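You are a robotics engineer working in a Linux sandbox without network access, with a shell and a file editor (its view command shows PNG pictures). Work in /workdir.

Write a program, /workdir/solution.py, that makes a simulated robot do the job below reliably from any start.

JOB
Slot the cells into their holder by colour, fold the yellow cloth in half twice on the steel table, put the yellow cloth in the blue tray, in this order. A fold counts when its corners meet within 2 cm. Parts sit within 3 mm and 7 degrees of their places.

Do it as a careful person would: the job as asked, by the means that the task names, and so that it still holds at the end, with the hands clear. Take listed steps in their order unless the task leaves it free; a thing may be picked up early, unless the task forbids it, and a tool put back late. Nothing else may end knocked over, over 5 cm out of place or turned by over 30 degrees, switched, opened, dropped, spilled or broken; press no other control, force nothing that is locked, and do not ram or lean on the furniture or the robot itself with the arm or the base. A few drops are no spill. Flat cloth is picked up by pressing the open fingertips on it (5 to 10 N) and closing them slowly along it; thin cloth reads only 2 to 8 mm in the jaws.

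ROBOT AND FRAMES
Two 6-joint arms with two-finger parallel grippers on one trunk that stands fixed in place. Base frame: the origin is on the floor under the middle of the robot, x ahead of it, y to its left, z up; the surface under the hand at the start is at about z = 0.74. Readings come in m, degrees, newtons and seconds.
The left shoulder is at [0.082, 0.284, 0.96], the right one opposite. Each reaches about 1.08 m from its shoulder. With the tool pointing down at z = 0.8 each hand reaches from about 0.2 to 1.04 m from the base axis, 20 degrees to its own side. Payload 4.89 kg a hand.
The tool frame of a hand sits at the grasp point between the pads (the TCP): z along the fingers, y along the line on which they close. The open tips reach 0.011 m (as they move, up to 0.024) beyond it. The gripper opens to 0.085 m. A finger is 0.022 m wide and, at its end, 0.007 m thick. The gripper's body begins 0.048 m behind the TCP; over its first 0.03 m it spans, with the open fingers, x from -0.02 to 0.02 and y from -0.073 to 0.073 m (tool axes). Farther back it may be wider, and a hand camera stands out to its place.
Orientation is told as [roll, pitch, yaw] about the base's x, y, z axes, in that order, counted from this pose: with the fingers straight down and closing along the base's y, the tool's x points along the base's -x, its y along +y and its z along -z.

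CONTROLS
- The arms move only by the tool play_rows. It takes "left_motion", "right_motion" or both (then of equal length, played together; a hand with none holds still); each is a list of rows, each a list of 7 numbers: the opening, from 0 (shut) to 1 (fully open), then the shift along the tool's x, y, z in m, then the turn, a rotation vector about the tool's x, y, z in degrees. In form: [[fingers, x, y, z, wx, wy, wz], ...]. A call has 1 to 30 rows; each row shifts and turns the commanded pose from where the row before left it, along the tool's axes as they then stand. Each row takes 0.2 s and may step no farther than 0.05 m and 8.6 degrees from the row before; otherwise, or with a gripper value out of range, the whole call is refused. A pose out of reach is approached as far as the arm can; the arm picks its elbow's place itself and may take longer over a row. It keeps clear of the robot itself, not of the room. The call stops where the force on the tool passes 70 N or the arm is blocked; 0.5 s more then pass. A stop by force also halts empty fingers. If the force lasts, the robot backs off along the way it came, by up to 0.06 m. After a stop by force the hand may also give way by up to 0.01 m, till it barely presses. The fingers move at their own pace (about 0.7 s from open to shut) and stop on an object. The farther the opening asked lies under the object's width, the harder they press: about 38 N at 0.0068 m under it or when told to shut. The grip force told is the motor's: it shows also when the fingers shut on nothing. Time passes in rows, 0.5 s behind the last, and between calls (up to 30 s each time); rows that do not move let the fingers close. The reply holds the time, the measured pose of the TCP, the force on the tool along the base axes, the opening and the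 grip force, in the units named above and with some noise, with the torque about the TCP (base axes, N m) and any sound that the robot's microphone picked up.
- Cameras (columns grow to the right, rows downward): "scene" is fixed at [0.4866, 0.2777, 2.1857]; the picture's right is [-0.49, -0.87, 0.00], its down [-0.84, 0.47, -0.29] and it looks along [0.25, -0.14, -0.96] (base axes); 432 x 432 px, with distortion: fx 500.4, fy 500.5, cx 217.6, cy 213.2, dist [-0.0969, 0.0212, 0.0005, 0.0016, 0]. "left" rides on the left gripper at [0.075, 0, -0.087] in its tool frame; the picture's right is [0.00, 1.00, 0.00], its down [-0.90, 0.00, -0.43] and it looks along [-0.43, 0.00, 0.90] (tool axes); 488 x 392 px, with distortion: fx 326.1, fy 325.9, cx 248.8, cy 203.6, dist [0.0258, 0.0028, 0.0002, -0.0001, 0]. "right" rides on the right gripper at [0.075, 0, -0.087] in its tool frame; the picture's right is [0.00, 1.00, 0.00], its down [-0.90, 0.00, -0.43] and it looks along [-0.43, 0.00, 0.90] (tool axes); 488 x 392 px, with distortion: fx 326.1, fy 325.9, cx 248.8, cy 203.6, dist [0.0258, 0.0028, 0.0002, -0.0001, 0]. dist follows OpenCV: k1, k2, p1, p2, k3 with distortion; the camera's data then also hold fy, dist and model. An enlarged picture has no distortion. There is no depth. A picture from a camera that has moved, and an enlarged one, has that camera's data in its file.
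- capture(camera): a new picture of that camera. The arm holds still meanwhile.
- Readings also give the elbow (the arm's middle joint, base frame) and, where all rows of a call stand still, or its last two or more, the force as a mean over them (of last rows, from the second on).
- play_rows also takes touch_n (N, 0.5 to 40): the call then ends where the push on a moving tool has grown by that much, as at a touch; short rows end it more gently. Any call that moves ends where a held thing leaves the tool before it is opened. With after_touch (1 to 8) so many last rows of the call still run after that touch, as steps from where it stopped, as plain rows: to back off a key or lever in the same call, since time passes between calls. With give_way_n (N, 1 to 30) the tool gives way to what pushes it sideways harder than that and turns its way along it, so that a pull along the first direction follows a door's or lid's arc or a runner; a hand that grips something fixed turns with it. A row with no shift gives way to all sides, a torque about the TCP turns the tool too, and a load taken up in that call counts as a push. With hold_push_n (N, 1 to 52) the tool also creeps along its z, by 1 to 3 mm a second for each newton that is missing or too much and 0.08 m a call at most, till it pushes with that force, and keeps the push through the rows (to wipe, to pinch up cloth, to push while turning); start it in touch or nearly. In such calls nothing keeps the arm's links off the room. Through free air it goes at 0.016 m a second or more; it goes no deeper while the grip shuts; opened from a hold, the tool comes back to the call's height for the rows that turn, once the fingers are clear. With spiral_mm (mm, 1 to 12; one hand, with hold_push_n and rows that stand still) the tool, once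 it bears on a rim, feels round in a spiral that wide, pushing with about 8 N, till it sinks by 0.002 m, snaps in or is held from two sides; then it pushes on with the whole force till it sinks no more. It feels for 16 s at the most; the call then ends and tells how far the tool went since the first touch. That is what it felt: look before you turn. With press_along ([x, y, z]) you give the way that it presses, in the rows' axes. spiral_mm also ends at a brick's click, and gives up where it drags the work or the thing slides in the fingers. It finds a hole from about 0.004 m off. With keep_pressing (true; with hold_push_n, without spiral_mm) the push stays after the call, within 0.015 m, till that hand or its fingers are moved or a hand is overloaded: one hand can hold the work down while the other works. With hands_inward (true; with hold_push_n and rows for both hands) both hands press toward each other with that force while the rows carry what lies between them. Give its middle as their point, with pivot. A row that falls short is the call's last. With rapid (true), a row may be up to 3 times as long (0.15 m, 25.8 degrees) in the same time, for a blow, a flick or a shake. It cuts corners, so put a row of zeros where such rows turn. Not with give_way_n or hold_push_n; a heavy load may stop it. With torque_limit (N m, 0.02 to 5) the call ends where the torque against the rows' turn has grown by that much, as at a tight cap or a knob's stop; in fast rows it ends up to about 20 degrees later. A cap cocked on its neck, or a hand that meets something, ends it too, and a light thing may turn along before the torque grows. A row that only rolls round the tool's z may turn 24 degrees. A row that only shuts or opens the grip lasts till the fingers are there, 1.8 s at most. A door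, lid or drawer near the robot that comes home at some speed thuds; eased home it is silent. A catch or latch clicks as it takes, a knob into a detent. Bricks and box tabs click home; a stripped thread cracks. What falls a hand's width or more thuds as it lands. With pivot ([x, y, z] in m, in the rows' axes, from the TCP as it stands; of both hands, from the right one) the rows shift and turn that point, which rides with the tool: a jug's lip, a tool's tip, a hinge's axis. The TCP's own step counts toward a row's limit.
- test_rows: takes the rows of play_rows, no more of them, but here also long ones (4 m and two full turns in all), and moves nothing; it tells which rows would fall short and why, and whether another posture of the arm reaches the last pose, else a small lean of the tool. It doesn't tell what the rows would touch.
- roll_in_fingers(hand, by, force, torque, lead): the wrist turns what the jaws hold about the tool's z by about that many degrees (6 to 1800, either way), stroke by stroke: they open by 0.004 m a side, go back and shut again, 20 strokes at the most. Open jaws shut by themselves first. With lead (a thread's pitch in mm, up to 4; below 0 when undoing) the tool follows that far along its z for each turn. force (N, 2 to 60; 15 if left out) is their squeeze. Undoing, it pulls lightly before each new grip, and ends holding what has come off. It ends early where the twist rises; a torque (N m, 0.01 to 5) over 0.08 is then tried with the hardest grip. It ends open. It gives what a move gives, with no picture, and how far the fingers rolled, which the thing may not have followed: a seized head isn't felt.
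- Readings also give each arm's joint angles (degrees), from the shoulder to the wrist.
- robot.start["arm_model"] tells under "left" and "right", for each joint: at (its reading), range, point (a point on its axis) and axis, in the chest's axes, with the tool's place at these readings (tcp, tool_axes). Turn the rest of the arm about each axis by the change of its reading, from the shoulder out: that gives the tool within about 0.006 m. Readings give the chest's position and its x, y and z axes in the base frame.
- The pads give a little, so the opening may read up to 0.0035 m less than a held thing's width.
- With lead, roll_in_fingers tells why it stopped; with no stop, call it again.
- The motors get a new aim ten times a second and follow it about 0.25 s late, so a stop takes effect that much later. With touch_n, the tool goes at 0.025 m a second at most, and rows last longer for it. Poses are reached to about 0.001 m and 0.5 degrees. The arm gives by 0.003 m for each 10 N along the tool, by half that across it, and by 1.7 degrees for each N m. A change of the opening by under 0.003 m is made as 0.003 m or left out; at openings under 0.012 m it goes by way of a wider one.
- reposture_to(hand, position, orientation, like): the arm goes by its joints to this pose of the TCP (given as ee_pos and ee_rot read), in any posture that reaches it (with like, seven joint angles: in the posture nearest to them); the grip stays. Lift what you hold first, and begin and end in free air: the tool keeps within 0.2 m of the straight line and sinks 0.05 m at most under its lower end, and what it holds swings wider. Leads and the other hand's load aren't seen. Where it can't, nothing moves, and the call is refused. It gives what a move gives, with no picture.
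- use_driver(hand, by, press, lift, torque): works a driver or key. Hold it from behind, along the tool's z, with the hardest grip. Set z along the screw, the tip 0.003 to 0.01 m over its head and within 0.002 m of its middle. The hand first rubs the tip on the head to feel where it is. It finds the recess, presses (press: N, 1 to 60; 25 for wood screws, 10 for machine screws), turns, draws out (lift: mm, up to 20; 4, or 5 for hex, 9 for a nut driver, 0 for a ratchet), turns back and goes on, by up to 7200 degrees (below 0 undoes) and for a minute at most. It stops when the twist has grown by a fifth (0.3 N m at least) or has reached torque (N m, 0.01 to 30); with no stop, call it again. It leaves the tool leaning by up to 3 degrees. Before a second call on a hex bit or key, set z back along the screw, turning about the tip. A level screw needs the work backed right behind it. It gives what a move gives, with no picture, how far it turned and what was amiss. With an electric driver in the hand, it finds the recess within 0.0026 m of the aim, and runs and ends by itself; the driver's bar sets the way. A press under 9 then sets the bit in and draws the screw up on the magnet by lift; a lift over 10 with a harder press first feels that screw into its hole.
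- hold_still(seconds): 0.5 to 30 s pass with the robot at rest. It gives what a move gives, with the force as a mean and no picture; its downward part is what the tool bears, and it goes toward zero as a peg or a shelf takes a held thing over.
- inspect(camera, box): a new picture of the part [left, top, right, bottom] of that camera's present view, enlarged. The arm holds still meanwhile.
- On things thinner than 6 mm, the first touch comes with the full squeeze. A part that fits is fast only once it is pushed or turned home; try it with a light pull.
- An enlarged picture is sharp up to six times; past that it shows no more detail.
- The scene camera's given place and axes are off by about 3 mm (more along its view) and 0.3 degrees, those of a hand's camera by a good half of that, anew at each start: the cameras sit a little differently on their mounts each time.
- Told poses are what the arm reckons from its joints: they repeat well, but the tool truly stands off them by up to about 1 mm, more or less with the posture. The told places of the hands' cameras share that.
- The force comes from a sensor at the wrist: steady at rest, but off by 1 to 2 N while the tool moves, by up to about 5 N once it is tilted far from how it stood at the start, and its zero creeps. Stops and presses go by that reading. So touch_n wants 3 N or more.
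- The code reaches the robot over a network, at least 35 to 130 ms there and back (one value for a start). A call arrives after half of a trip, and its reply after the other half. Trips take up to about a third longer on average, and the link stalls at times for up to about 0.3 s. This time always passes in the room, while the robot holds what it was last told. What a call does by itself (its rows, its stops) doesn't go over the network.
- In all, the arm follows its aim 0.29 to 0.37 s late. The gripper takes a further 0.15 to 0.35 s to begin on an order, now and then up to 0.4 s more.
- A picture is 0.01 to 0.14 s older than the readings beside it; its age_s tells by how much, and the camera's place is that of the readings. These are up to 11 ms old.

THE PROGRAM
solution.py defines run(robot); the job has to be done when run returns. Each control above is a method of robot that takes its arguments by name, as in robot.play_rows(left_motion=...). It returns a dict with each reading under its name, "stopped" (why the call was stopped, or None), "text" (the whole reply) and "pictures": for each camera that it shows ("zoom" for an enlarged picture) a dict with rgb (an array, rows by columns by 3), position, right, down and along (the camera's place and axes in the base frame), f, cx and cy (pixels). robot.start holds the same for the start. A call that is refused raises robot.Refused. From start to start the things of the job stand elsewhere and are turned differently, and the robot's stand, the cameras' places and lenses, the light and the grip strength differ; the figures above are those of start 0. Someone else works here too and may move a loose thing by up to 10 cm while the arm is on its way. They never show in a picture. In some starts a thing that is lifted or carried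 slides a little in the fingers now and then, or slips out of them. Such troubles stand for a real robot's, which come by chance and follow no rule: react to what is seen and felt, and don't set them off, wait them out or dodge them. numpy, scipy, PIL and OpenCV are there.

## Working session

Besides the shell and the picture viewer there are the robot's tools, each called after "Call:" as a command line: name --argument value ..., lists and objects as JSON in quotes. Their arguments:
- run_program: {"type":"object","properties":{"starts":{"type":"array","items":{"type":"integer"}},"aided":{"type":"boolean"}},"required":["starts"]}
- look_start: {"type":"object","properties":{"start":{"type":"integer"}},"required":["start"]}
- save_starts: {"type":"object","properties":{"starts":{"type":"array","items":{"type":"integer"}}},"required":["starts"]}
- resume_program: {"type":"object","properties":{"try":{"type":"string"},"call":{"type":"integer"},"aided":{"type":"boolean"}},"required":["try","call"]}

Start 0 reads:
time: 0.0
left_ee_pos: [0.6749, 0.382, 1.0841]
left_ee_rot: [0.0, 0.0, 0.0]
left_contact_force: [0.0, 0.0, 0.0]
left_ft_torque: [0.0, 0.0, 0.0]
left_gripper_width: 0.0852
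left_gripper_force: 0.1
left_joint angles: [-9.1, 15.3, 0.0, 81.2, 96.5, 90.0, -9.0]
left_elbow: [0.1722, 0.4309, 1.3701]
right_ee_pos: [0.6642, -0.2302, 0.9958]
right_ee_rot: [0.0, 0.0, 0.0]
right_contact_force: [0.0, 0.0, 0.0]
right_ft_torque: [0.0, 0.0, 0.0]
right_gripper_width: 0.0852
right_gripper_force: 0.1
right_joint angles: [5.2, 20.1, 0.0, 87.9, 108.1, 90.0, 5.2]
right_elbow: [0.205, -0.4, 1.3589]
chest position: [-0.0001, -0.0, 0.9598]
chest axes: [[1.0, 0.0, 0.0], [0.0, 1.0, 0.0], [0.0, 0.0, 1.0]]
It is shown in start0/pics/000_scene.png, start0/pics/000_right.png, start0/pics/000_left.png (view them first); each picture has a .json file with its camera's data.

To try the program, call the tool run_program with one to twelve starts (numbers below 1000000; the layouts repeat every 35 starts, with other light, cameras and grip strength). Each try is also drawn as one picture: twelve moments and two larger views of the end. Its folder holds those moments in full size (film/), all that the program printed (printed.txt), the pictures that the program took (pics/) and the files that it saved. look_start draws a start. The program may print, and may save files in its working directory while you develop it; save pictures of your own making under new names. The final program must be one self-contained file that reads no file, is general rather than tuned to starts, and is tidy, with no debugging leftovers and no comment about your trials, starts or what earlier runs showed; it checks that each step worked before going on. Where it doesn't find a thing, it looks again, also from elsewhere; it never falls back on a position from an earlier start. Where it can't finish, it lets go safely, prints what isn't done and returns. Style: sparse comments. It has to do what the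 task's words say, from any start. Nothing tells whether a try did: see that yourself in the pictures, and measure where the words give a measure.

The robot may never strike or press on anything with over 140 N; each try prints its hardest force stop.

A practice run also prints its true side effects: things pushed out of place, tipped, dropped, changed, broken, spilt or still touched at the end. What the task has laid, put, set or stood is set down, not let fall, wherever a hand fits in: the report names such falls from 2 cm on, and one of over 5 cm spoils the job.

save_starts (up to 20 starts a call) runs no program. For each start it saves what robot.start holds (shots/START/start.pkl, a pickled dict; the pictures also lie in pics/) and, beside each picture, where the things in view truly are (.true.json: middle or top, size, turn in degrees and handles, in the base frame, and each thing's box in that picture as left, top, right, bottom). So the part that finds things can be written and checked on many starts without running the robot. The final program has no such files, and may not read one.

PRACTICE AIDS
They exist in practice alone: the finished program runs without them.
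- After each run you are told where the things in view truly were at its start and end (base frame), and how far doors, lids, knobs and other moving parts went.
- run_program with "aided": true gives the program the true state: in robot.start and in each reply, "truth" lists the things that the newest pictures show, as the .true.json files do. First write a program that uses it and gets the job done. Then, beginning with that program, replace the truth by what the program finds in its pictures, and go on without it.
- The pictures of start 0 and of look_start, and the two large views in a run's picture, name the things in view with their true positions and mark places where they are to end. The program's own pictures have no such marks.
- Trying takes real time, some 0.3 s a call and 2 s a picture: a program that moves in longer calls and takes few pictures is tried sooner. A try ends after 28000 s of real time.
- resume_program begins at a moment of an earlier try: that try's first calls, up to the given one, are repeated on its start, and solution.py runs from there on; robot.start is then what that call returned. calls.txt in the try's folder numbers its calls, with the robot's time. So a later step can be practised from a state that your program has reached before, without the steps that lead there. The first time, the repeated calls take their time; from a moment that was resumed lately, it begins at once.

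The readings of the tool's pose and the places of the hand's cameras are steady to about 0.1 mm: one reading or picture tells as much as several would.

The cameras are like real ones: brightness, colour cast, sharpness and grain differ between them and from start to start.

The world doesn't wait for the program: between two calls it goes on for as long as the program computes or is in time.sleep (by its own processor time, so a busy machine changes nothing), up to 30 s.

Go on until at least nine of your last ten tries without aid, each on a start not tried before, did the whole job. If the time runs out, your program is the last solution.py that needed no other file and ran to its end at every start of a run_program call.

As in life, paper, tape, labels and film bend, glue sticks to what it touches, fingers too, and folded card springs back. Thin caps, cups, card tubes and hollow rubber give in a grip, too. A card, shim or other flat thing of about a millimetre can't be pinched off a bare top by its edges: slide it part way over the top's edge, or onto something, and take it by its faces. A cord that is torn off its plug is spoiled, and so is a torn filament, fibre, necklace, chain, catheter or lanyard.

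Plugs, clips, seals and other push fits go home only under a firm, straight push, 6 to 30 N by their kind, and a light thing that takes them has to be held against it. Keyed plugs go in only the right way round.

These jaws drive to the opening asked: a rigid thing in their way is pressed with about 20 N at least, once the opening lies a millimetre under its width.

```bash
cd /workdir; ls -laR . | head -50; cat start0/pics/*.json; nproc; free -g; python3 -c "import cv2, scipy, numpy, sys; print(cv2.__version__, scipy.__version__, numpy.__version__, sys.version)"
```

```text
.:
total 16
drwxr-xr-x  4 agent agent 4096 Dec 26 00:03 .
drwxr-xr-x 22 root  root  4096 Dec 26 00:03 ..
drwxr-xr-x  2 agent agent 4096 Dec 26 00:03 pics
drwxr-xr-x  3 agent agent 4096 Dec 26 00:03 start0

./pics:
total 8
drwxr-xr-x 2 agent agent 4096 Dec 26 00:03 .
drwxr-xr-x 4 agent agent 4096 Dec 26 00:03 ..

./start0:
total 12
drwxr-xr-x 3 agent agent 4096 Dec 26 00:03 .
drwxr-xr-x 4 agent agent 4096 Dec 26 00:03 ..
drwxr-xr-x 2 agent agent 4096 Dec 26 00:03 pics

./start0/pics:
total 744
drwxr-xr-x 2 agent agent   4096 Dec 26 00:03 .
drwxr-xr-x 3 agent agent   4096 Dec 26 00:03 ..
-rw-r--r-- 1 agent agent    271 Jan  1  1970 000_left.json
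-rw-r--r-- 1 agent agent 241156 Jan  1  1970 000_left.png
-rw-r--r-- 1 agent agent    273 Jan  1  1970 000_right.json
-rw-r--r-- 1 agent agent 248217 Jan  1  1970 000_right.png
-rw-r--r-- 1 agent agent    276 Jan  1  1970 000_scene.json
-rw-r--r-- 1 agent agent 248624 Jan  1  1970 000_scene.png
{"position": [0.6002, 0.3827, 1.1723], "right": [-0.0006, 1.0, 0.0003], "down": [0.903, 0.0005, 0.4297], "along": [0.4297, 0.0005, -0.903], "f": 326.1, "cx": 248.8, "cy": 203.6, "fy": 325.9, "dist": [0.0258, 0.0028, 0.0002, -0.0001, 0], "model": "radial", "age_s": 0.057}{"position": [0.5882, -0.231, 1.0836], "right": [0.0003, 1.0, 0.0007], "down": [0.9027, -0.0006, 0.4304], "along": [0.4304, 0.0005, -0.9027], "f": 326.1, "cx": 248.8, "cy": 203.6, "fy": 325.9, "dist": [0.0258, 0.0028, 0.0002, -0.0001, 0], "model": "radial", "age_s": 0.044}{"position": [0.4866, 0.2777, 2.1857], "right": [-0.4864, -0.8737, 0.0], "down": [-0.8363, 0.4656, -0.2895], "along": [0.253, -0.1408, -0.9572], "f": 500.4, "cx": 217.6, "cy": 213.2, "fy": 500.5, "dist": [-0.0969, 0.0212, 0.0005, 0.0016, 0], "model": "radial", "age_s": 0.129}2
               total        used        free      shared  buff/cache   available
Mem:               3           0           3           0           0           3
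Swap:              0           0           0
4.12.0 1.16.1 2.3.5 3.13.15 (main, Aug  5 2026, 12:25:43) [GCC 15.3.0]
```

View /workdir/start0/pics/000_scene.png

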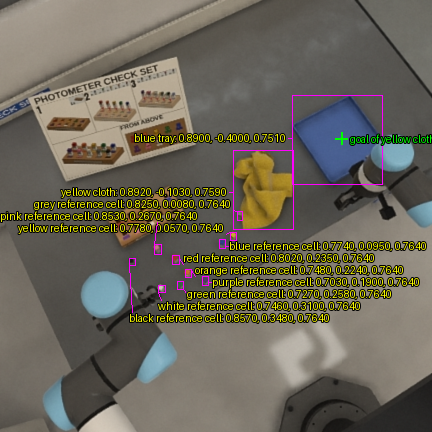

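View /workdir/start0/pics/000_right.png

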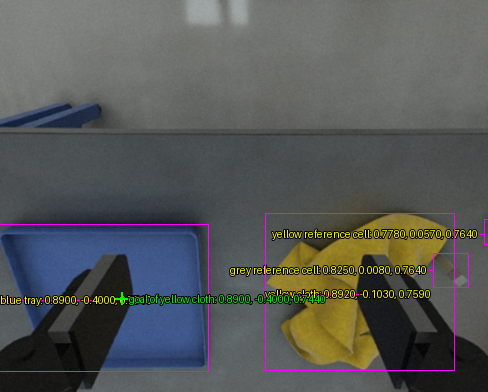

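View /workdir/start0/pics/000_left.png

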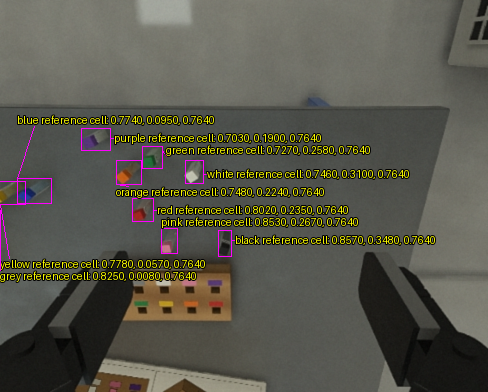

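Call:
save_starts --starts '[0,1,2,3,4,5,6,7,8,9,10,11,12,13,14,15,16,17,18,19]'

```text
shots/0: start.pkl, pics/000_scene.true.json, pics/000_right.true.json, pics/000_left.true.json
shots/1: start.pkl, pics/000_scene.true.json, pics/000_right.true.json, pics/000_left.true.json
shots/2: start.pkl, pics/000_scene.true.json, pics/000_right.true.json, pics/000_left.true.json
shots/3: start.pkl, pics/000_scene.true.json, pics/000_right.true.json, pics/000_left.true.json
shots/4: start.pkl, pics/000_scene.true.json, pics/000_right.true.json, pics/000_left.true.json
shots/5: start.pkl, pics/000_scene.true.json, pics/000_right.true.json, pics/000_left.true.json
shots/6: start.pkl, pics/000_scene.true.json, pics/000_right.true.json, pics/000_left.true.json
shots/7: start.pkl, pics/000_scene.true.json, pics/000_right.true.json, pics/000_left.true.json
shots/8: start.pkl, pics/000_scene.true.json, pics/000_right.true.json, pics/000_left.true.json
shots/9: start.pkl, pics/000_scene.true.json, pics/000_right.true.json, pics/000_left.true.json
shots/10: start.pkl, pics/000_scene.true.json, pics/000_right.true.json, pics/000_left.true.json
shots/11: start.pkl, pics/000_scene.true.json, pics/000_right.true.json, pics/000_left.true.json
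shots/12: start.pkl, pics/000_scene.true.json, pics/000_right.true.json, pics/000_left.true.json
shots/13: start.pkl, pics/000_scene.true.json, pics/000_right.true.json, pics/000_left.true.json
shots/14: start.pkl, pics/000_scene.true.json, pics/000_right.true.json, pics/000_left.true.json
shots/15: start.pkl, pics/000_scene.true.json, pics/000_right.true.json, pics/000_left.true.json
shots/16: start.pkl, pics/000_scene.true.json, pics/000_right.true.json, pics/000_left.true.json
shots/17: start.pkl, pics/000_scene.true.json, pics/000_right.true.json, pics/000_left.true.json
shots/18: start.pkl, pics/000_scene.true.json, pics/000_right.true.json, pics/000_left.true.json
shots/19: start.pkl, pics/000_scene.true.json, pics/000_right.true.json, pics/000_left.true.json
```

Call:
save_starts --starts '[20,21,22,23,24,25,26,27,28,29,30,31,32,33,34]'

```text
shots/20: start.pkl, pics/000_scene.true.json, pics/000_right.true.json, pics/000_left.true.json
shots/21: start.pkl, pics/000_scene.true.json, pics/000_right.true.json, pics/000_left.true.json
shots/22: start.pkl, pics/000_scene.true.json, pics/000_right.true.json, pics/000_left.true.json
shots/23: start.pkl, pics/000_scene.true.json, pics/000_right.true.json, pics/000_left.true.json
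shots/24: start.pkl, pics/000_scene.true.json, pics/000_right.true.json, pics/000_left.true.json
shots/25: start.pkl, pics/000_scene.true.json, pics/000_right.true.json, pics/000_left.true.json
shots/26: start.pkl, pics/000_scene.true.json, pics/000_right.true.json, pics/000_left.true.json
shots/27: start.pkl, pics/000_scene.true.json, pics/000_right.true.json, pics/000_left.true.json
shots/28: start.pkl, pics/000_scene.true.json, pics/000_right.true.json, pics/000_left.true.json
shots/29: start.pkl, pics/000_scene.true.json, pics/000_right.true.json, pics/000_left.true.json
shots/30: start.pkl, pics/000_scene.true.json, pics/000_right.true.json, pics/000_left.true.json
shots/31: start.pkl, pics/000_scene.true.json, pics/000_right.true.json, pics/000_left.true.json
shots/32: start.pkl, pics/000_scene.true.json, pics/000_right.true.json, pics/000_left.true.json
shots/33: start.pkl, pics/000_scene.true.json, pics/000_right.true.json, pics/000_left.true.json
shots/34: start.pkl, pics/000_scene.true.json, pics/000_right.true.json, pics/000_left.true.json
```

```bash
cd /workdir; ls -R shots/0; cat shots/0/pics/000_scene.true.json; echo; python3 -c "
import pickle
d=pickle.load(open('shots/0/start.pkl','rb'))
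for k,v in d.items():
    if k=='pictures':
        for c,p in v.items():
            print(c,{a:(b if a!='rgb' else b.shape) for a,b in p.items()})
    else: print(k,repr(v))
"
```

```text
shots/0:
pics
start.pkl

shots/0/pics:
000_left.json
000_left.png
000_left.true.json
000_right.json
000_right.png
000_right.true.json
000_scene.json
000_scene.png
000_scene.true.json
{"time_s": 0.0, "things": [{"name": "red reference cell", "centre": [0.802, 0.235, 0.764], "size": [0.012, 0.012, 0.048], "yaw": -163.0, "tilt": 0, "foot_top_z": [0.74, 0.788], "box": [172, 255, 179, 264]}, {"name": "orange reference cell", "centre": [0.748, 0.224, 0.764], "size": [0.012, 0.012, 0.048], "yaw": 37.0, "tilt": 0, "foot_top_z": [0.74, 0.788], "box": [185, 269, 191, 277]}, {"name": "yellow reference cell", "centre": [0.778, 0.057, 0.764], "size": [0.012, 0.012, 0.048], "yaw": -71.0, "tilt": 0, "foot_top_z": [0.74, 0.788], "box": [230, 232, 236, 240]}, {"name": "green reference cell", "centre": [0.727, 0.258, 0.764], "size": [0.012, 0.012, 0.048], "yaw": -171.0, "tilt": 0, "foot_top_z": [0.74, 0.788], "box": [177, 281, 183, 289]}, {"name": "blue reference cell", "centre": [0.774, 0.095, 0.764], "size": [0.012, 0.012, 0.048], "yaw": -50.0, "tilt": 0, "foot_top_z": [0.74, 0.788], "box": [219, 239, 225, 248]}, {"name": "purple reference cell", "centre": [0.703, 0.19, 0.764], "size": [0.012, 0.012, 0.048], "yaw": 18.0, "tilt": 0, "foot_top_z": [0.74, 0.788], "box": [202, 276, 208, 285]}, {"name": "pink reference cell", "centre": [0.853, 0.267, 0.764], "size": [0.012, 0.012, 0.048], "yaw": 5.0, "tilt": 0, "foot_top_z": [0.74, 0.788], "box": [154, 244, 161, 254]}, {"name": "white reference cell", "centre": [0.746, 0.31, 0.764], "size": [0.012, 0.012, 0.048], "yaw": 124.0, "tilt": 0, "foot_top_z": [0.74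, 0.788], "box": [158, 285, 165, 292]}, {"name": "grey reference cell", "centre": [0.825, 0.008, 0.764], "size": [0.012, 0.012, 0.048], "yaw": 49.0, "tilt": 0, "foot_top_z": [0.74, 0.788], "box": [237, 211, 242, 220]}, {"name": "black reference cell", "centre": [0.857, 0.348, 0.764], "size": [0.012, 0.012, 0.048], "yaw": -110.0, "tilt": 0, "foot_top_z": [0.74, 0.788], "box": [129, 258, 135, 265]}, {"name": "yellow cloth", "centre": [0.892, -0.103, 0.759], "corners": [[0.787, 0.015, 0.741], [0.765, -0.088, 0.759], [0.939, -0.183, 0.741], [0.974, -0.063, 0.742]], "top_z": 0.805, "own_corners": [[0.913, -0.075, 0.741], [0.95, -0.172, 0.741], [0.867, -0.206, 0.741], [0.787, 0.015, 0.741]], "lies_open": 0.31, "box": [233, 150, 293, 229]}, {"name": "steel table", "top": [1.074, -0.06, 0.74], "size": [1.38, 0.788], "yaw": -90.0}, {"name": "cel tray", "top": [0.89, -0.4, 0.744], "size": [0.219, 0.219], "yaw": -90.0}, {"name": "blue tray", "centre": [0.89, -0.4, 0.751], "size": [0.225, 0.225, 0.022], "yaw": -90.0, "tilt": 0, "foot_top_z": [0.74, 0.762], "box": [292, 95, 382, 184]}]}
stopped None
text 'time: 0.0\nleft_ee_pos: [0.6749, 0.382, 1.0841]\nleft_ee_rot: [0.0, 0.0, 0.0]\nleft_contact_force: [0.0, 0.0, 0.0]\nleft_ft_torque: [0.0, 0.0, 0.0]\nleft_gripper_width: 0.0852\nleft_gripper_force: 0.1\nleft_joint angles: [-9.1, 15.3, 0.0, 81.2, 96.5, 90.0, -9.0]\nleft_elbow: [0.1722, 0.4309, 1.3701]\nright_ee_pos: [0.6642, -0.2302, 0.9958]\nright_ee_rot: [0.0, 0.0, 0.0]\nright_contact_force: [0.0, 0.0, 0.0]\nright_ft_torque: [0.0, 0.0, 0.0]\nright_gripper_width: 0.0852\nright_gripper_force: 0.1\nright_joint angles: [5.2, 20.1, 0.0, 87.9, 108.1, 90.0, 5.2]\nright_elbow: [0.205, -0.4, 1.3589]\nchest position: [-0.0001, -0.0, 0.9598]\nchest axes: [[1.0, 0.0, 0.0], [0.0, 1.0, 0.0], [0.0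, 0.0, 1.0]]'
time 0.0
left_ee_pos [0.6749, 0.382, 1.0841]
left_ee_rot [0.0, 0.0, 0.0]
left_contact_force [0.0, 0.0, 0.0]
left_ft_torque [0.0, 0.0, 0.0]
left_gripper_width 0.0852
left_gripper_force 0.1
left_joint angles [-9.1, 15.3, 0.0, 81.2, 96.5, 90.0, -9.0]
left_elbow [0.1722, 0.4309, 1.3701]
right_ee_pos [0.6642, -0.2302, 0.9958]
right_ee_rot [0.0, 0.0, 0.0]
right_contact_force [0.0, 0.0, 0.0]
right_ft_torque [0.0, 0.0, 0.0]
right_gripper_width 0.0852
right_gripper_force 0.1
right_joint angles [5.2, 20.1, 0.0, 87.9, 108.1, 90.0, 5.2]
right_elbow [0.205, -0.4, 1.3589]
chest position [-0.0001, -0.0, 0.9598]
chest axes [[1.0, 0.0, 0.0], [0.0, 1.0, 0.0], [0.0, 0.0, 1.0]]
scene {'position': array([0.4866, 0.2777, 2.1857]), 'right': array([-0.4864, -0.8737,  0.    ]), 'down': array([-0.8363,  0.4656, -0.2895]), 'along': array([ 0.253 , -0.1408, -0.9572]), 'f': 500.4, 'cx': 217.6, 'cy': 213.2, 'fy': 500.5, 'dist': array([-0.0969,  0.0212,  0.0005,  0.0016,  0.    ]), 'model': 'radial', 'age_s': 0.129, 'rgb': (432, 432, 3)}
right {'position': array([ 0.5882, -0.231 ,  1.0836]), 'right': array([3.e-04, 1.e+00, 7.e-04]), 'down': array([ 9.027e-01, -6.000e-04,  4.304e-01]), 'along': array([ 4.304e-01,  5.000e-04, -9.027e-01]), 'f': 326.1, 'cx': 248.8, 'cy': 203.6, 'fy': 325.9, 'dist': array([ 0.0258,  0.0028,  0.0002, -0.0001,  0.    ]), 'model': 'radial', 'age_s': 0.044, 'rgb': (392, 488, 3)}
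left {'position': array([0.6002, 0.3827, 1.1723]), 'right': array([-6.e-04,  1.e+00,  3.e-04]), 'down': array([9.030e-01, 5.000e-04, 4.297e-01]), 'along': array([ 4.297e-01,  5.000e-04, -9.030e-01]), 'f': 326.1, 'cx': 248.8, 'cy': 203.6, 'fy': 325.9, 'dist': array([ 0.0258,  0.0028,  0.0002, -0.0001,  0.    ]), 'model': 'radial', 'age_s': 0.057, 'rgb': (392, 488, 3)}
arm_model {'left': {'at': [-9.05, 15.27, 0.0, 81.19, 96.46, 89.98, -9.02], 'range': [[-170.0, 170.0], [-95.0, 112.0], [0.0, 0.0], [2.0, 164.0], [-66.0, 273.0], [-170.0, 170.0], [-175.0, 175.0]], 'point': [[0.06, 0.42, 0.0], [0.0817, 0.2837, 0.0], [0.0817, 0.2837, 0.0], [0.1716, 0.4307, 0.41], [0.5563, 0.492, 0.3659], [0.5763, 0.3666, 0.3659], [0.675, 0.3823, 0.2659]], 'axis': [[0.0, 0.0, -1.0], [-0.1573, 0.9875, 0.0], [0.0, 0.0, 0.0], [-0.1573, 0.9875, 0.0], [0.1573, -0.9875, 0.0], [0.9875, 0.1573, 0.0], [0.0, 0.0003, 1.0]], 'slides': [False, False, False, False, False, False, False], 'tcp': [0.675, 0.3822, 0.1238], 'tool_axes': [[-1.0, -0.0006, 0.0], [-0.0006, 1.0, -0.0003], [0.0, -0.0003, -1.0]]}, 'right': {'at': [5.22, 20.1, 0.0, 87.94, 108.06, 90.02, 5.22], 'range': [[-170.0, 170.0], [-95.0, 112.0], [0.0, 0.0], [2.0, 164.0], [-66.0, 273.0], [-170.0, 170.0], [-175.0, 175.0]], 'point': [[0.06, -0.42, 0.0], [0.0475, -0.2826, 0.0], [0.0475, -0.2826, 0.0], [0.2048, -0.3998, 0.3991], [0.576, -0.3659, 0.2778], [0.5644, -0.2394, 0.2778], [0.6641, -0.2303, 0.1778]], 'axis': [[0.0, 0.0, 1.0], [-0.0909, 0.9959, 0.0], [0.0, 0.0, 0.0], [-0.0909, 0.9959, 0.0], [0.0909, -0.9959, 0.0], [-0.9959, -0.0909, -0.0005], [0.0005, -0.0002, -1.0]], 'slides': [False, False, False, False, False, False, False], 'tcp': [0.6641, -0.2304, 0.0358], 'tool_axes': [[-1.0, 0.0001, -0.0005], [0.0001, 1.0, -0.0002], [0.0005, -0.0002, -1.0]]}}
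```

```bash
cd /workdir; mkdir -p dev view; cat > dev/mont.py <<'E'
import sys, cv2, numpy as np
def mont(files, out, cols=3, scale=1.0, labels=None):
    ims=[]
    for i,f in enumerate(files):
        im=cv2.imread(f) if isinstance(f,str) else f
        if scale!=1: im=cv2.resize(im,None,fx=scale,fy=scale,interpolation=cv2.INTER_CUBIC if scale>1 else cv2.INTER_AREA)
        im=im.copy()
        lab=labels[i] if labels else (f if isinstance(f,str) else str(i))
        cv2.putText(im,str(lab)[-34:],(3,14),cv2.FONT_HERSHEY_SIMPLEX,0.45,(0,255,0),1)
        ims.append(im)
    H=max(i.shape[0] for i in ims);W=max(i.shape[1] for i in ims)
    rows=(len(ims)+cols-1)//cols
    M=np.zeros((rows*H,cols*W,3),np.uint8)
    for i,im in enumerate(ims):
        M[i//cols*H:i//cols*H+im.shape[0],i%cols*W:i%cols*W+im.shape[1]]=im
    cv2.imwrite(out,M)
if __name__=='__main__':
    mont(sys.argv[4:],sys.argv[1],int(sys.argv[2]),float(sys.argv[3]))
E
python3 dev/mont.py view/a.png 4 1 $(for i in $(seq 0 11); do echo shots/$i/pics/000_scene.png; done)
python3 dev/mont.py view/b.png 4 1 $(for i in $(seq 12 23); do echo shots/$i/pics/000_scene.png; done)
python3 dev/mont.py view/c.png 4 1 $(for i in $(seq 24 34); do echo shots/$i/pics/000_scene.png; done)
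```

```text
(no output)
```

View /workdir/view/a.png

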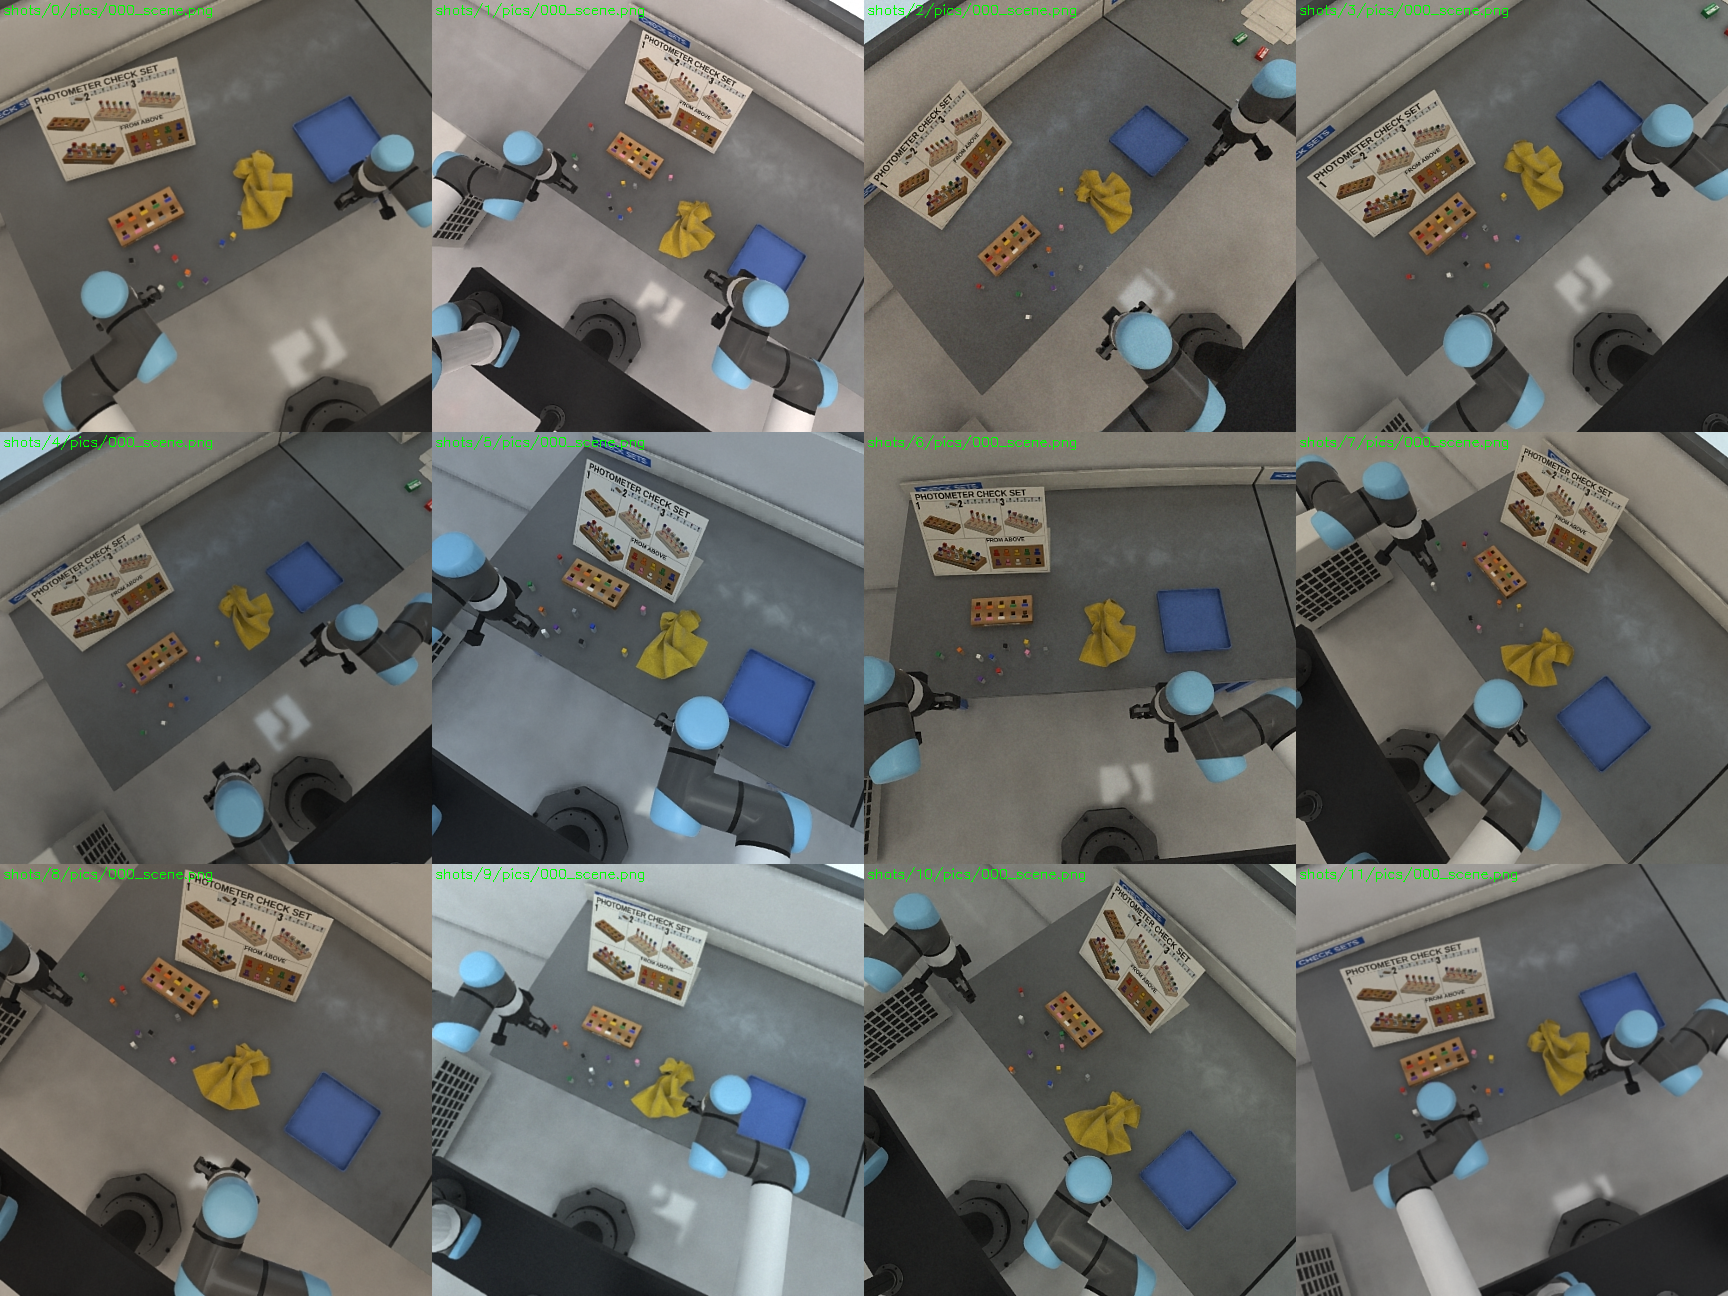

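View /workdir/view/b.png

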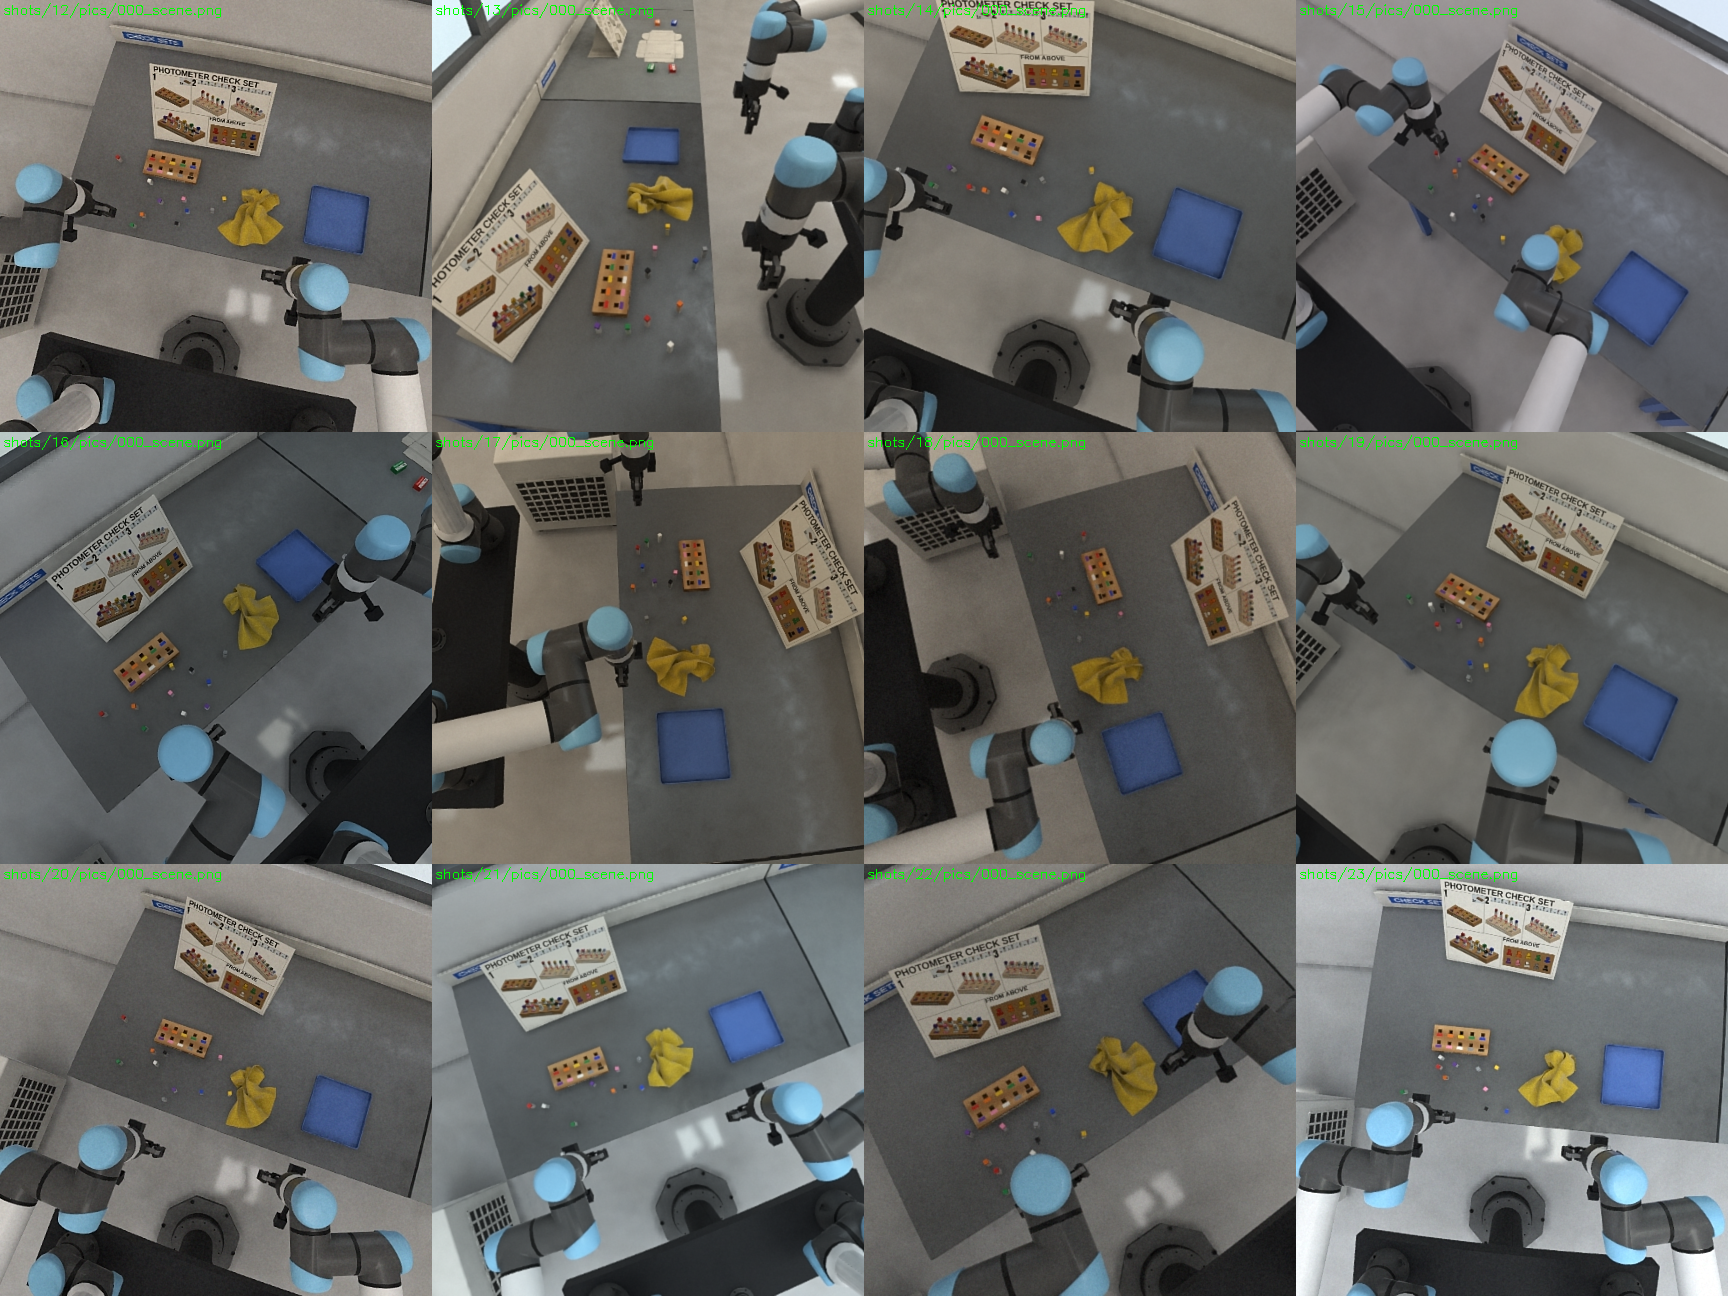

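View /workdir/view/c.png

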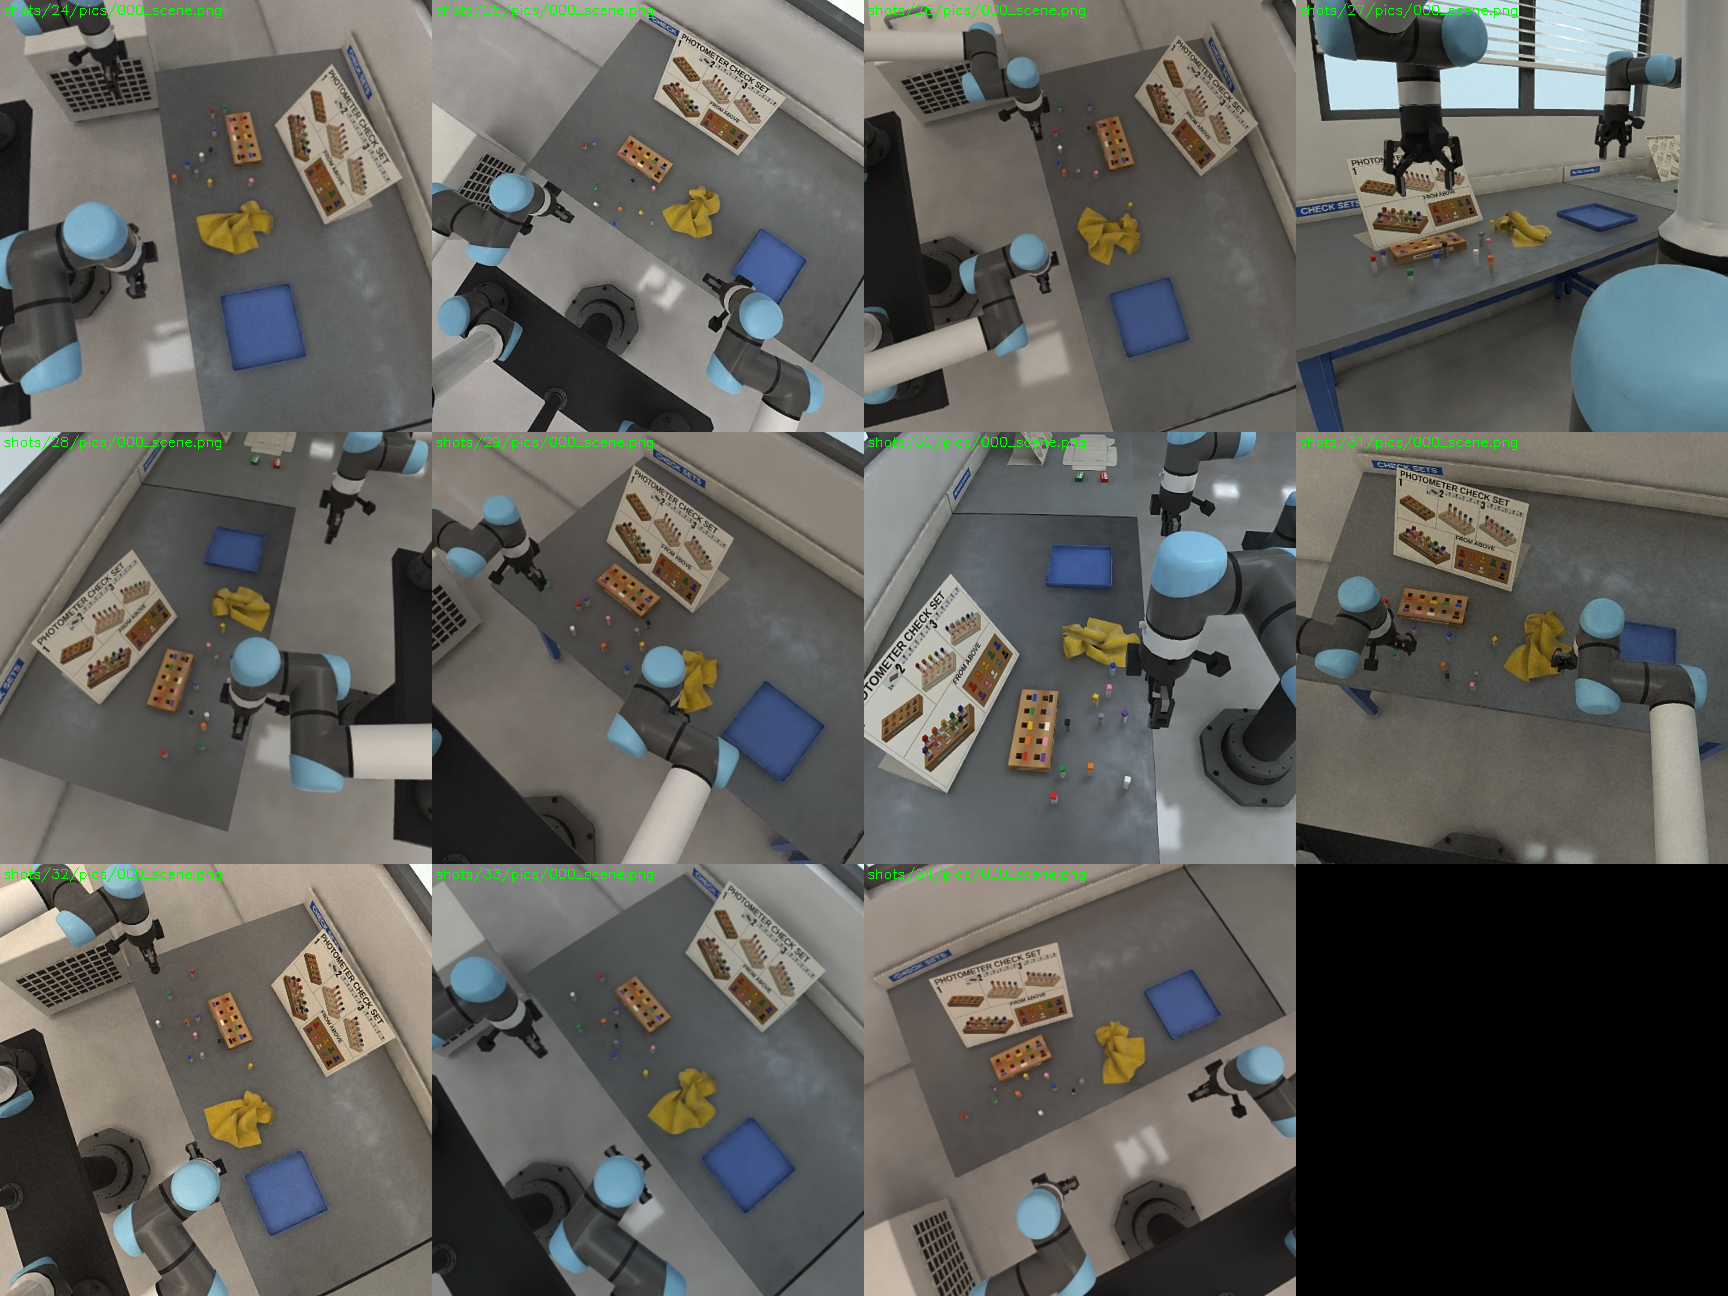

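```bash
cd /workdir; cat > dev/truth.py <<'E'
import json,pickle,numpy as np
def truth(s):
    T={}
    for c in ('scene','left','right'):
        for t in json.load(open(f'/workdir/shots/{s}/pics/000_{c}.true.json'))['things']:
            T.setdefault(t['name'],t)
    return T
def start(s): return pickle.load(open(f'/workdir/shots/{s}/start.pkl','rb'))
E
cd dev; python3 -c "
from truth import *
names=set()
for s in range(35):
    T=truth(s);S=start(s);names|=set(T)
    cells=np.array([t['centre'] for n,t in T.items() if 'cell' in n and 'centre' in t])
    D=np.linalg.norm(cells[:,None]-cells[None],axis=2)+np.eye(len(cells))
    tb=T['steel table'];c=T['yellow cloth'];tr=T['blue tray']
    print(s,'tab',tb['top'],tb['yaw'],'cloth',c['centre'],c['lies_open'],c['top_z'],'tray',tr['centre'][:2],tr['yaw'],'cells',len(cells),cells.min(0)[:2],cells.max(0)[:2],round(D.min(),3),S['left_ee_pos'],S['right_ee_pos'],S['left_ee_rot'])
print(names)
for s in range(35):
    c=truth(s)['yellow cloth'];print(s,c['own_corners'])
"
```

```text
0 tab [1.074, -0.06, 0.74] -90.0 cloth [0.892, -0.103, 0.759] 0.31 0.805 tray [0.89, -0.4] -90.0 cells 10 [0.703 0.008] [0.857 0.348] 0.038 [0.6749, 0.382, 1.0841] [0.6642, -0.2302, 0.9958] [0.0, 0.0, 0.0]
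1 tab [0.974, -0.01, 0.74] -90.0 cloth [0.759, -0.023, 0.758] 0.31 0.808 tray [0.79, -0.35] -90.0 cells 10 [0.627 0.135] [0.86  0.511] 0.045 [0.6033, 0.3917, 0.9903] [0.613, -0.1827, 1.06] [0.0, -0.1, 0.1]
2 tab [1.074, -0.01, 0.74] -90.0 cloth [0.876, -0.056, 0.759] 0.32 0.807 tray [0.89, -0.35] -90.0 cells 10 [0.732 0.04 ] [0.971 0.462] 0.046 [0.5426, 0.2438, 1.0543] [0.6573, -0.2604, 1.0819] [0.0, 0.0, 0.0]
3 tab [1.024, -0.11, 0.74] -90.0 cloth [0.87, -0.147, 0.756] 0.31 0.803 tray [0.84, -0.45] -90.0 cells 11 [ 0.668 -0.005] [0.91  0.384] 0.048 [0.5837, 0.2779, 0.995] [0.6222, -0.2161, 1.025] [0.0, 0.0, -0.1]
4 tab [1.074, -0.11, 0.74] -90.0 cloth [0.927, -0.17, 0.757] 0.33 0.806 tray [0.89, -0.45] -90.0 cells 10 [ 0.756 -0.005] [0.954 0.386] 0.054 [0.5175, 0.2138, 1.0749] [0.6319, -0.1946, 0.9864] [0.0, 0.0, 0.0]
5 tab [0.974, -0.01, 0.74] -90.0 cloth [0.826, -0.021, 0.757] 0.32 0.808 tray [0.79, -0.35] -90.0 cells 11 [0.629 0.09 ] [0.876 0.478] 0.039 [0.5571, 0.269, 1.0792] [0.5296, -0.1821, 1.0161] [0.0, 0.0, 0.0]Traceback (most recent call last):
  File "<string>", line 8, in <module>
    tb=T['steel table'];c=T['yellow cloth'];tr=T['blue tray']
                                               ~^^^^^^^^^^^^^
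KeyError: 'blue tray'
```

Call:
look_start --start 27

```text
time: 0.0
left_ee_pos: [0.5794, 0.3844, 0.9985]
left_ee_rot: [0.0, 0.0, 0.1]
left_contact_force: [0.0, 0.0, 0.0]
left_ft_torque: [0.0, 0.0, 0.0]
left_gripper_width: 0.0853
left_gripper_force: 0.2
left_joint angles: [-11.0, 5.2, 0.0, 106.2, 111.3, 90.0, -10.9]
left_elbow: [0.099, 0.42, 1.383]
right_ee_pos: [0.6467, -0.2371, 1.0098]
right_ee_rot: [0.0, 0.0, 0.1]
right_contact_force: [0.0, 0.0, 0.0]
right_ft_torque: [0.0, 0.0, 0.0]
right_gripper_width: 0.0853
right_gripper_force: 0.1
right_joint angles: [4.7, 17.1, 0.0, 89.9, 107.0, 90.0, 4.6]
right_elbow: [0.1839, -0.4032, 1.366]
chest position: [-0.0, -0.0, 0.9602]
chest axes: [[1.0, 0.0, 0.0], [0.0, 1.0, 0.0], [0.0, 0.0, 1.0]]
pictures: runs/003_start27/pics/000_scene.png, runs/003_start27/pics/000_right.png, runs/003_start27/pics/000_left.png
```

```bash
cd /workdir/dev; python3 -c "
from truth import *
names=set()
for s in range(35):
    T=truth(s);S=start(s);names|=set(T)
    cells=np.array([t['centre'] for n,t in T.items() if 'reference cell' in n and 'centre' in t])
    D=np.linalg.norm(cells[:,None]-cells[None],axis=2)+np.eye(len(cells))
    tb=T['steel table'];c=T.get('yellow cloth',{});tr=T.get('cel tray',{})
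    print(s,'tab',tb['top'],tb['yaw'],'cloth',c.get('centre'),'tray',tr.get('top'),tr.get('yaw'),'cells',len(cells),cells.min(0)[:2],cells.max(0)[:2],round(D.min(),3))
print(names)
for s in range(35):
    c=truth(s)['yellow cloth'];print(s,(np.array(c['own_corners'])-np.array(c['centre'])*[1,1,0]).round(3).tolist(),c['lies_open'])
print(truth(3)); print(truth(13))
"
```

```text
0 tab [1.074, -0.06, 0.74] -90.0 cloth [0.892, -0.103, 0.759] tray [0.89, -0.4, 0.744] -90.0 cells 10 [0.703 0.008] [0.857 0.348] 0.038
1 tab [0.974, -0.01, 0.74] -90.0 cloth [0.759, -0.023, 0.758] tray [0.79, -0.35, 0.744] -90.0 cells 9 [0.627 0.135] [0.86  0.511] 0.045
2 tab [1.074, -0.01, 0.74] -90.0 cloth [0.876, -0.056, 0.759] tray [0.89, -0.35, 0.744] -90.0 cells 10 [0.732 0.04 ] [0.971 0.462] 0.046
3 tab [1.024, -0.11, 0.74] -90.0 cloth [0.87, -0.147, 0.756] tray [0.84, -0.45, 0.744] -90.0 cells 10 [ 0.668 -0.005] [0.843 0.384] 0.048
4 tab [1.074, -0.11, 0.74] -90.0 cloth [0.927, -0.17, 0.757] tray [0.89, -0.45, 0.744] -90.0 cells 10 [ 0.756 -0.005] [0.954 0.386] 0.054
5 tab [0.974, -0.01, 0.74] -90.0 cloth [0.826, -0.021, 0.757] tray [0.79, -0.35, 0.744] -90.0 cells 10 [0.629 0.09 ] [0.876 0.478] 0.039
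6 tab [1.074, 0.04, 0.74] -90.0 cloth [0.885, -0.003, 0.759] tray [0.89, -0.3, 0.744] -90.0 cells 10 [0.72  0.203] [0.833 0.551] 0.035
7 tab [0.974, -0.01, 0.74] -90.0 cloth [0.786, -0.054, 0.758] tray [0.79, -0.35, 0.744] -90.0 cells 10 [0.627 0.068] [0.909 0.535] 0.048
8 tab [1.024, -0.01, 0.74] -90.0 cloth [0.805, -0.027, 0.758] tray [0.84, -0.35, 0.744] -90.0 cells 10 [0.677 0.133] [0.933 0.565] 0.04
9 tab [0.974, -0.11, 0.74] -90.0 cloth [0.75, -0.092, 0.758] tray [0.79, -0.45, 0.744] -90.0 cells 10 [0.611 0.049] [0.768 0.387] 0.041
10 tab [0.974, -0.01, 0.74] -90.0 cloth [0.735, -0.05, 0.757] tray [0.79, -0.35, 0.744] -90.0 cells 10 [0.58  0.103] [0.788 0.501] 0.047
11 tab [0.974, 0.04, 0.74] -90.0 cloth [0.753, -0.034, 0.758] tray [0.79, -0.3, 0.744] -90.0 cells 10 [0.617 0.177] [0.831 0.537] 0.04
12 tab [0.974, -0.06, 0.74] -90.0 cloth [0.755, -0.093, 0.758] tray [0.79, -0.4, 0.744] -90.0 cells 10 [0.609 0.029] [0.848 0.458] 0.046
13 tab [1.024, -0.06, 0.74] -90.0 cloth [0.817, -0.101, 0.756] tray [0.84, -0.4, 0.744] -90.0 cells 10 [0.648 0.058] [0.933 0.436] 0.052
14 tab [0.974, 0.04, 0.74] -90.0 cloth [0.748, -0.014, 0.756] tray [0.79, -0.3, 0.744] -90.0 cells 10 [0.649 0.07 ] [0.857 0.513] 0.048
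15 tab [0.974, -0.06, 0.74] -90.0 cloth [0.747, -0.101, 0.76] tray [0.79, -0.4, 0.744] -90.0 cells 10 [0.615 0.057] [0.787 0.455] 0.04
16 tab [0.974, 0.04, 0.74] -90.0 cloth [0.78, -0.036, 0.758] tray [0.79, -0.3, 0.744] -90.0 cells 10 [0.612 0.137] [0.812 0.563] 0.066
17 tab [0.974, -0.06, 0.74] -90.0 cloth [0.799, -0.125, 0.758] tray [0.79, -0.4, 0.744] -90.0 cells 10 [0.625 0.025] [0.8  0.37] 0.042
18 tab [1.024, -0.16, 0.74] -90.0 cloth [0.844, -0.207, 0.756] tray [0.84, -0.5, 0.744] -90.0 cells 10 [ 0.677 -0.058] [0.925 0.324] 0.043
19 tab [1.074, 0.04, 0.74] -90.0 cloth [0.867, -0.021, 0.758] tray [0.89, -0.3, 0.744] -90.0 cells 10 [0.717 0.148] [0.897 0.51 ] 0.038
20 tab [1.024, 0.04, 0.74] -90.0 cloth [0.805, 0.042, 0.759] tray [0.84, -0.3, 0.744] -90.0 cells 10 [0.662 0.108] [0.906 0.598] 0.049
21 tab [0.974, -0.06, 0.74] -90.0 cloth [0.804, -0.074, 0.759] tray [0.79, -0.4, 0.744] -90.0 cells 9 [0.673 0.027] [0.81  0.455] 0.045
22 tab [0.974, -0.11, 0.74] -90.0 cloth [0.757, -0.149, 0.759] tray [0.79, -0.45, 0.744] -90.0 cells 10 [0.615 0.057] [0.812 0.331] 0.038
23 tab [1.024, -0.06, 0.74] -90.0 cloth [0.821, -0.11, 0.758] tray [0.84, -0.4, 0.744] -90.0 cells 10 [0.668 0.054] [0.837 0.438] 0.035
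24 tab [1.074, -0.06, 0.74] -90.0 cloth [0.896, -0.071, 0.758] tray [0.89, -0.4, 0.744] -90.0 cells 10 [0.696 0.065] [0.951 0.379] 0.039
25 tab [0.974, -0.06, 0.74] -90.0 cloth [0.823, -0.039, 0.76] tray [0.79, -0.4, 0.744] -90.0 cells 10 [0.584 0.08 ] [0.8   0.481] 0.04
26 tab [1.074, -0.11, 0.74] -90.0 cloth [0.861, -0.142, 0.758] tray [0.89, -0.45, 0.744] -90.0 cells 10 [ 0.735 -0.058] [0.941 0.399] 0.041Traceback (most recent call last):
  File "<string>", line 8, in <module>
    tb=T['steel table'];c=T.get('yellow cloth',{});tr=T.get('cel tray',{})
       ~^^^^^^^^^^^^^^^
KeyError: 'steel table'
```

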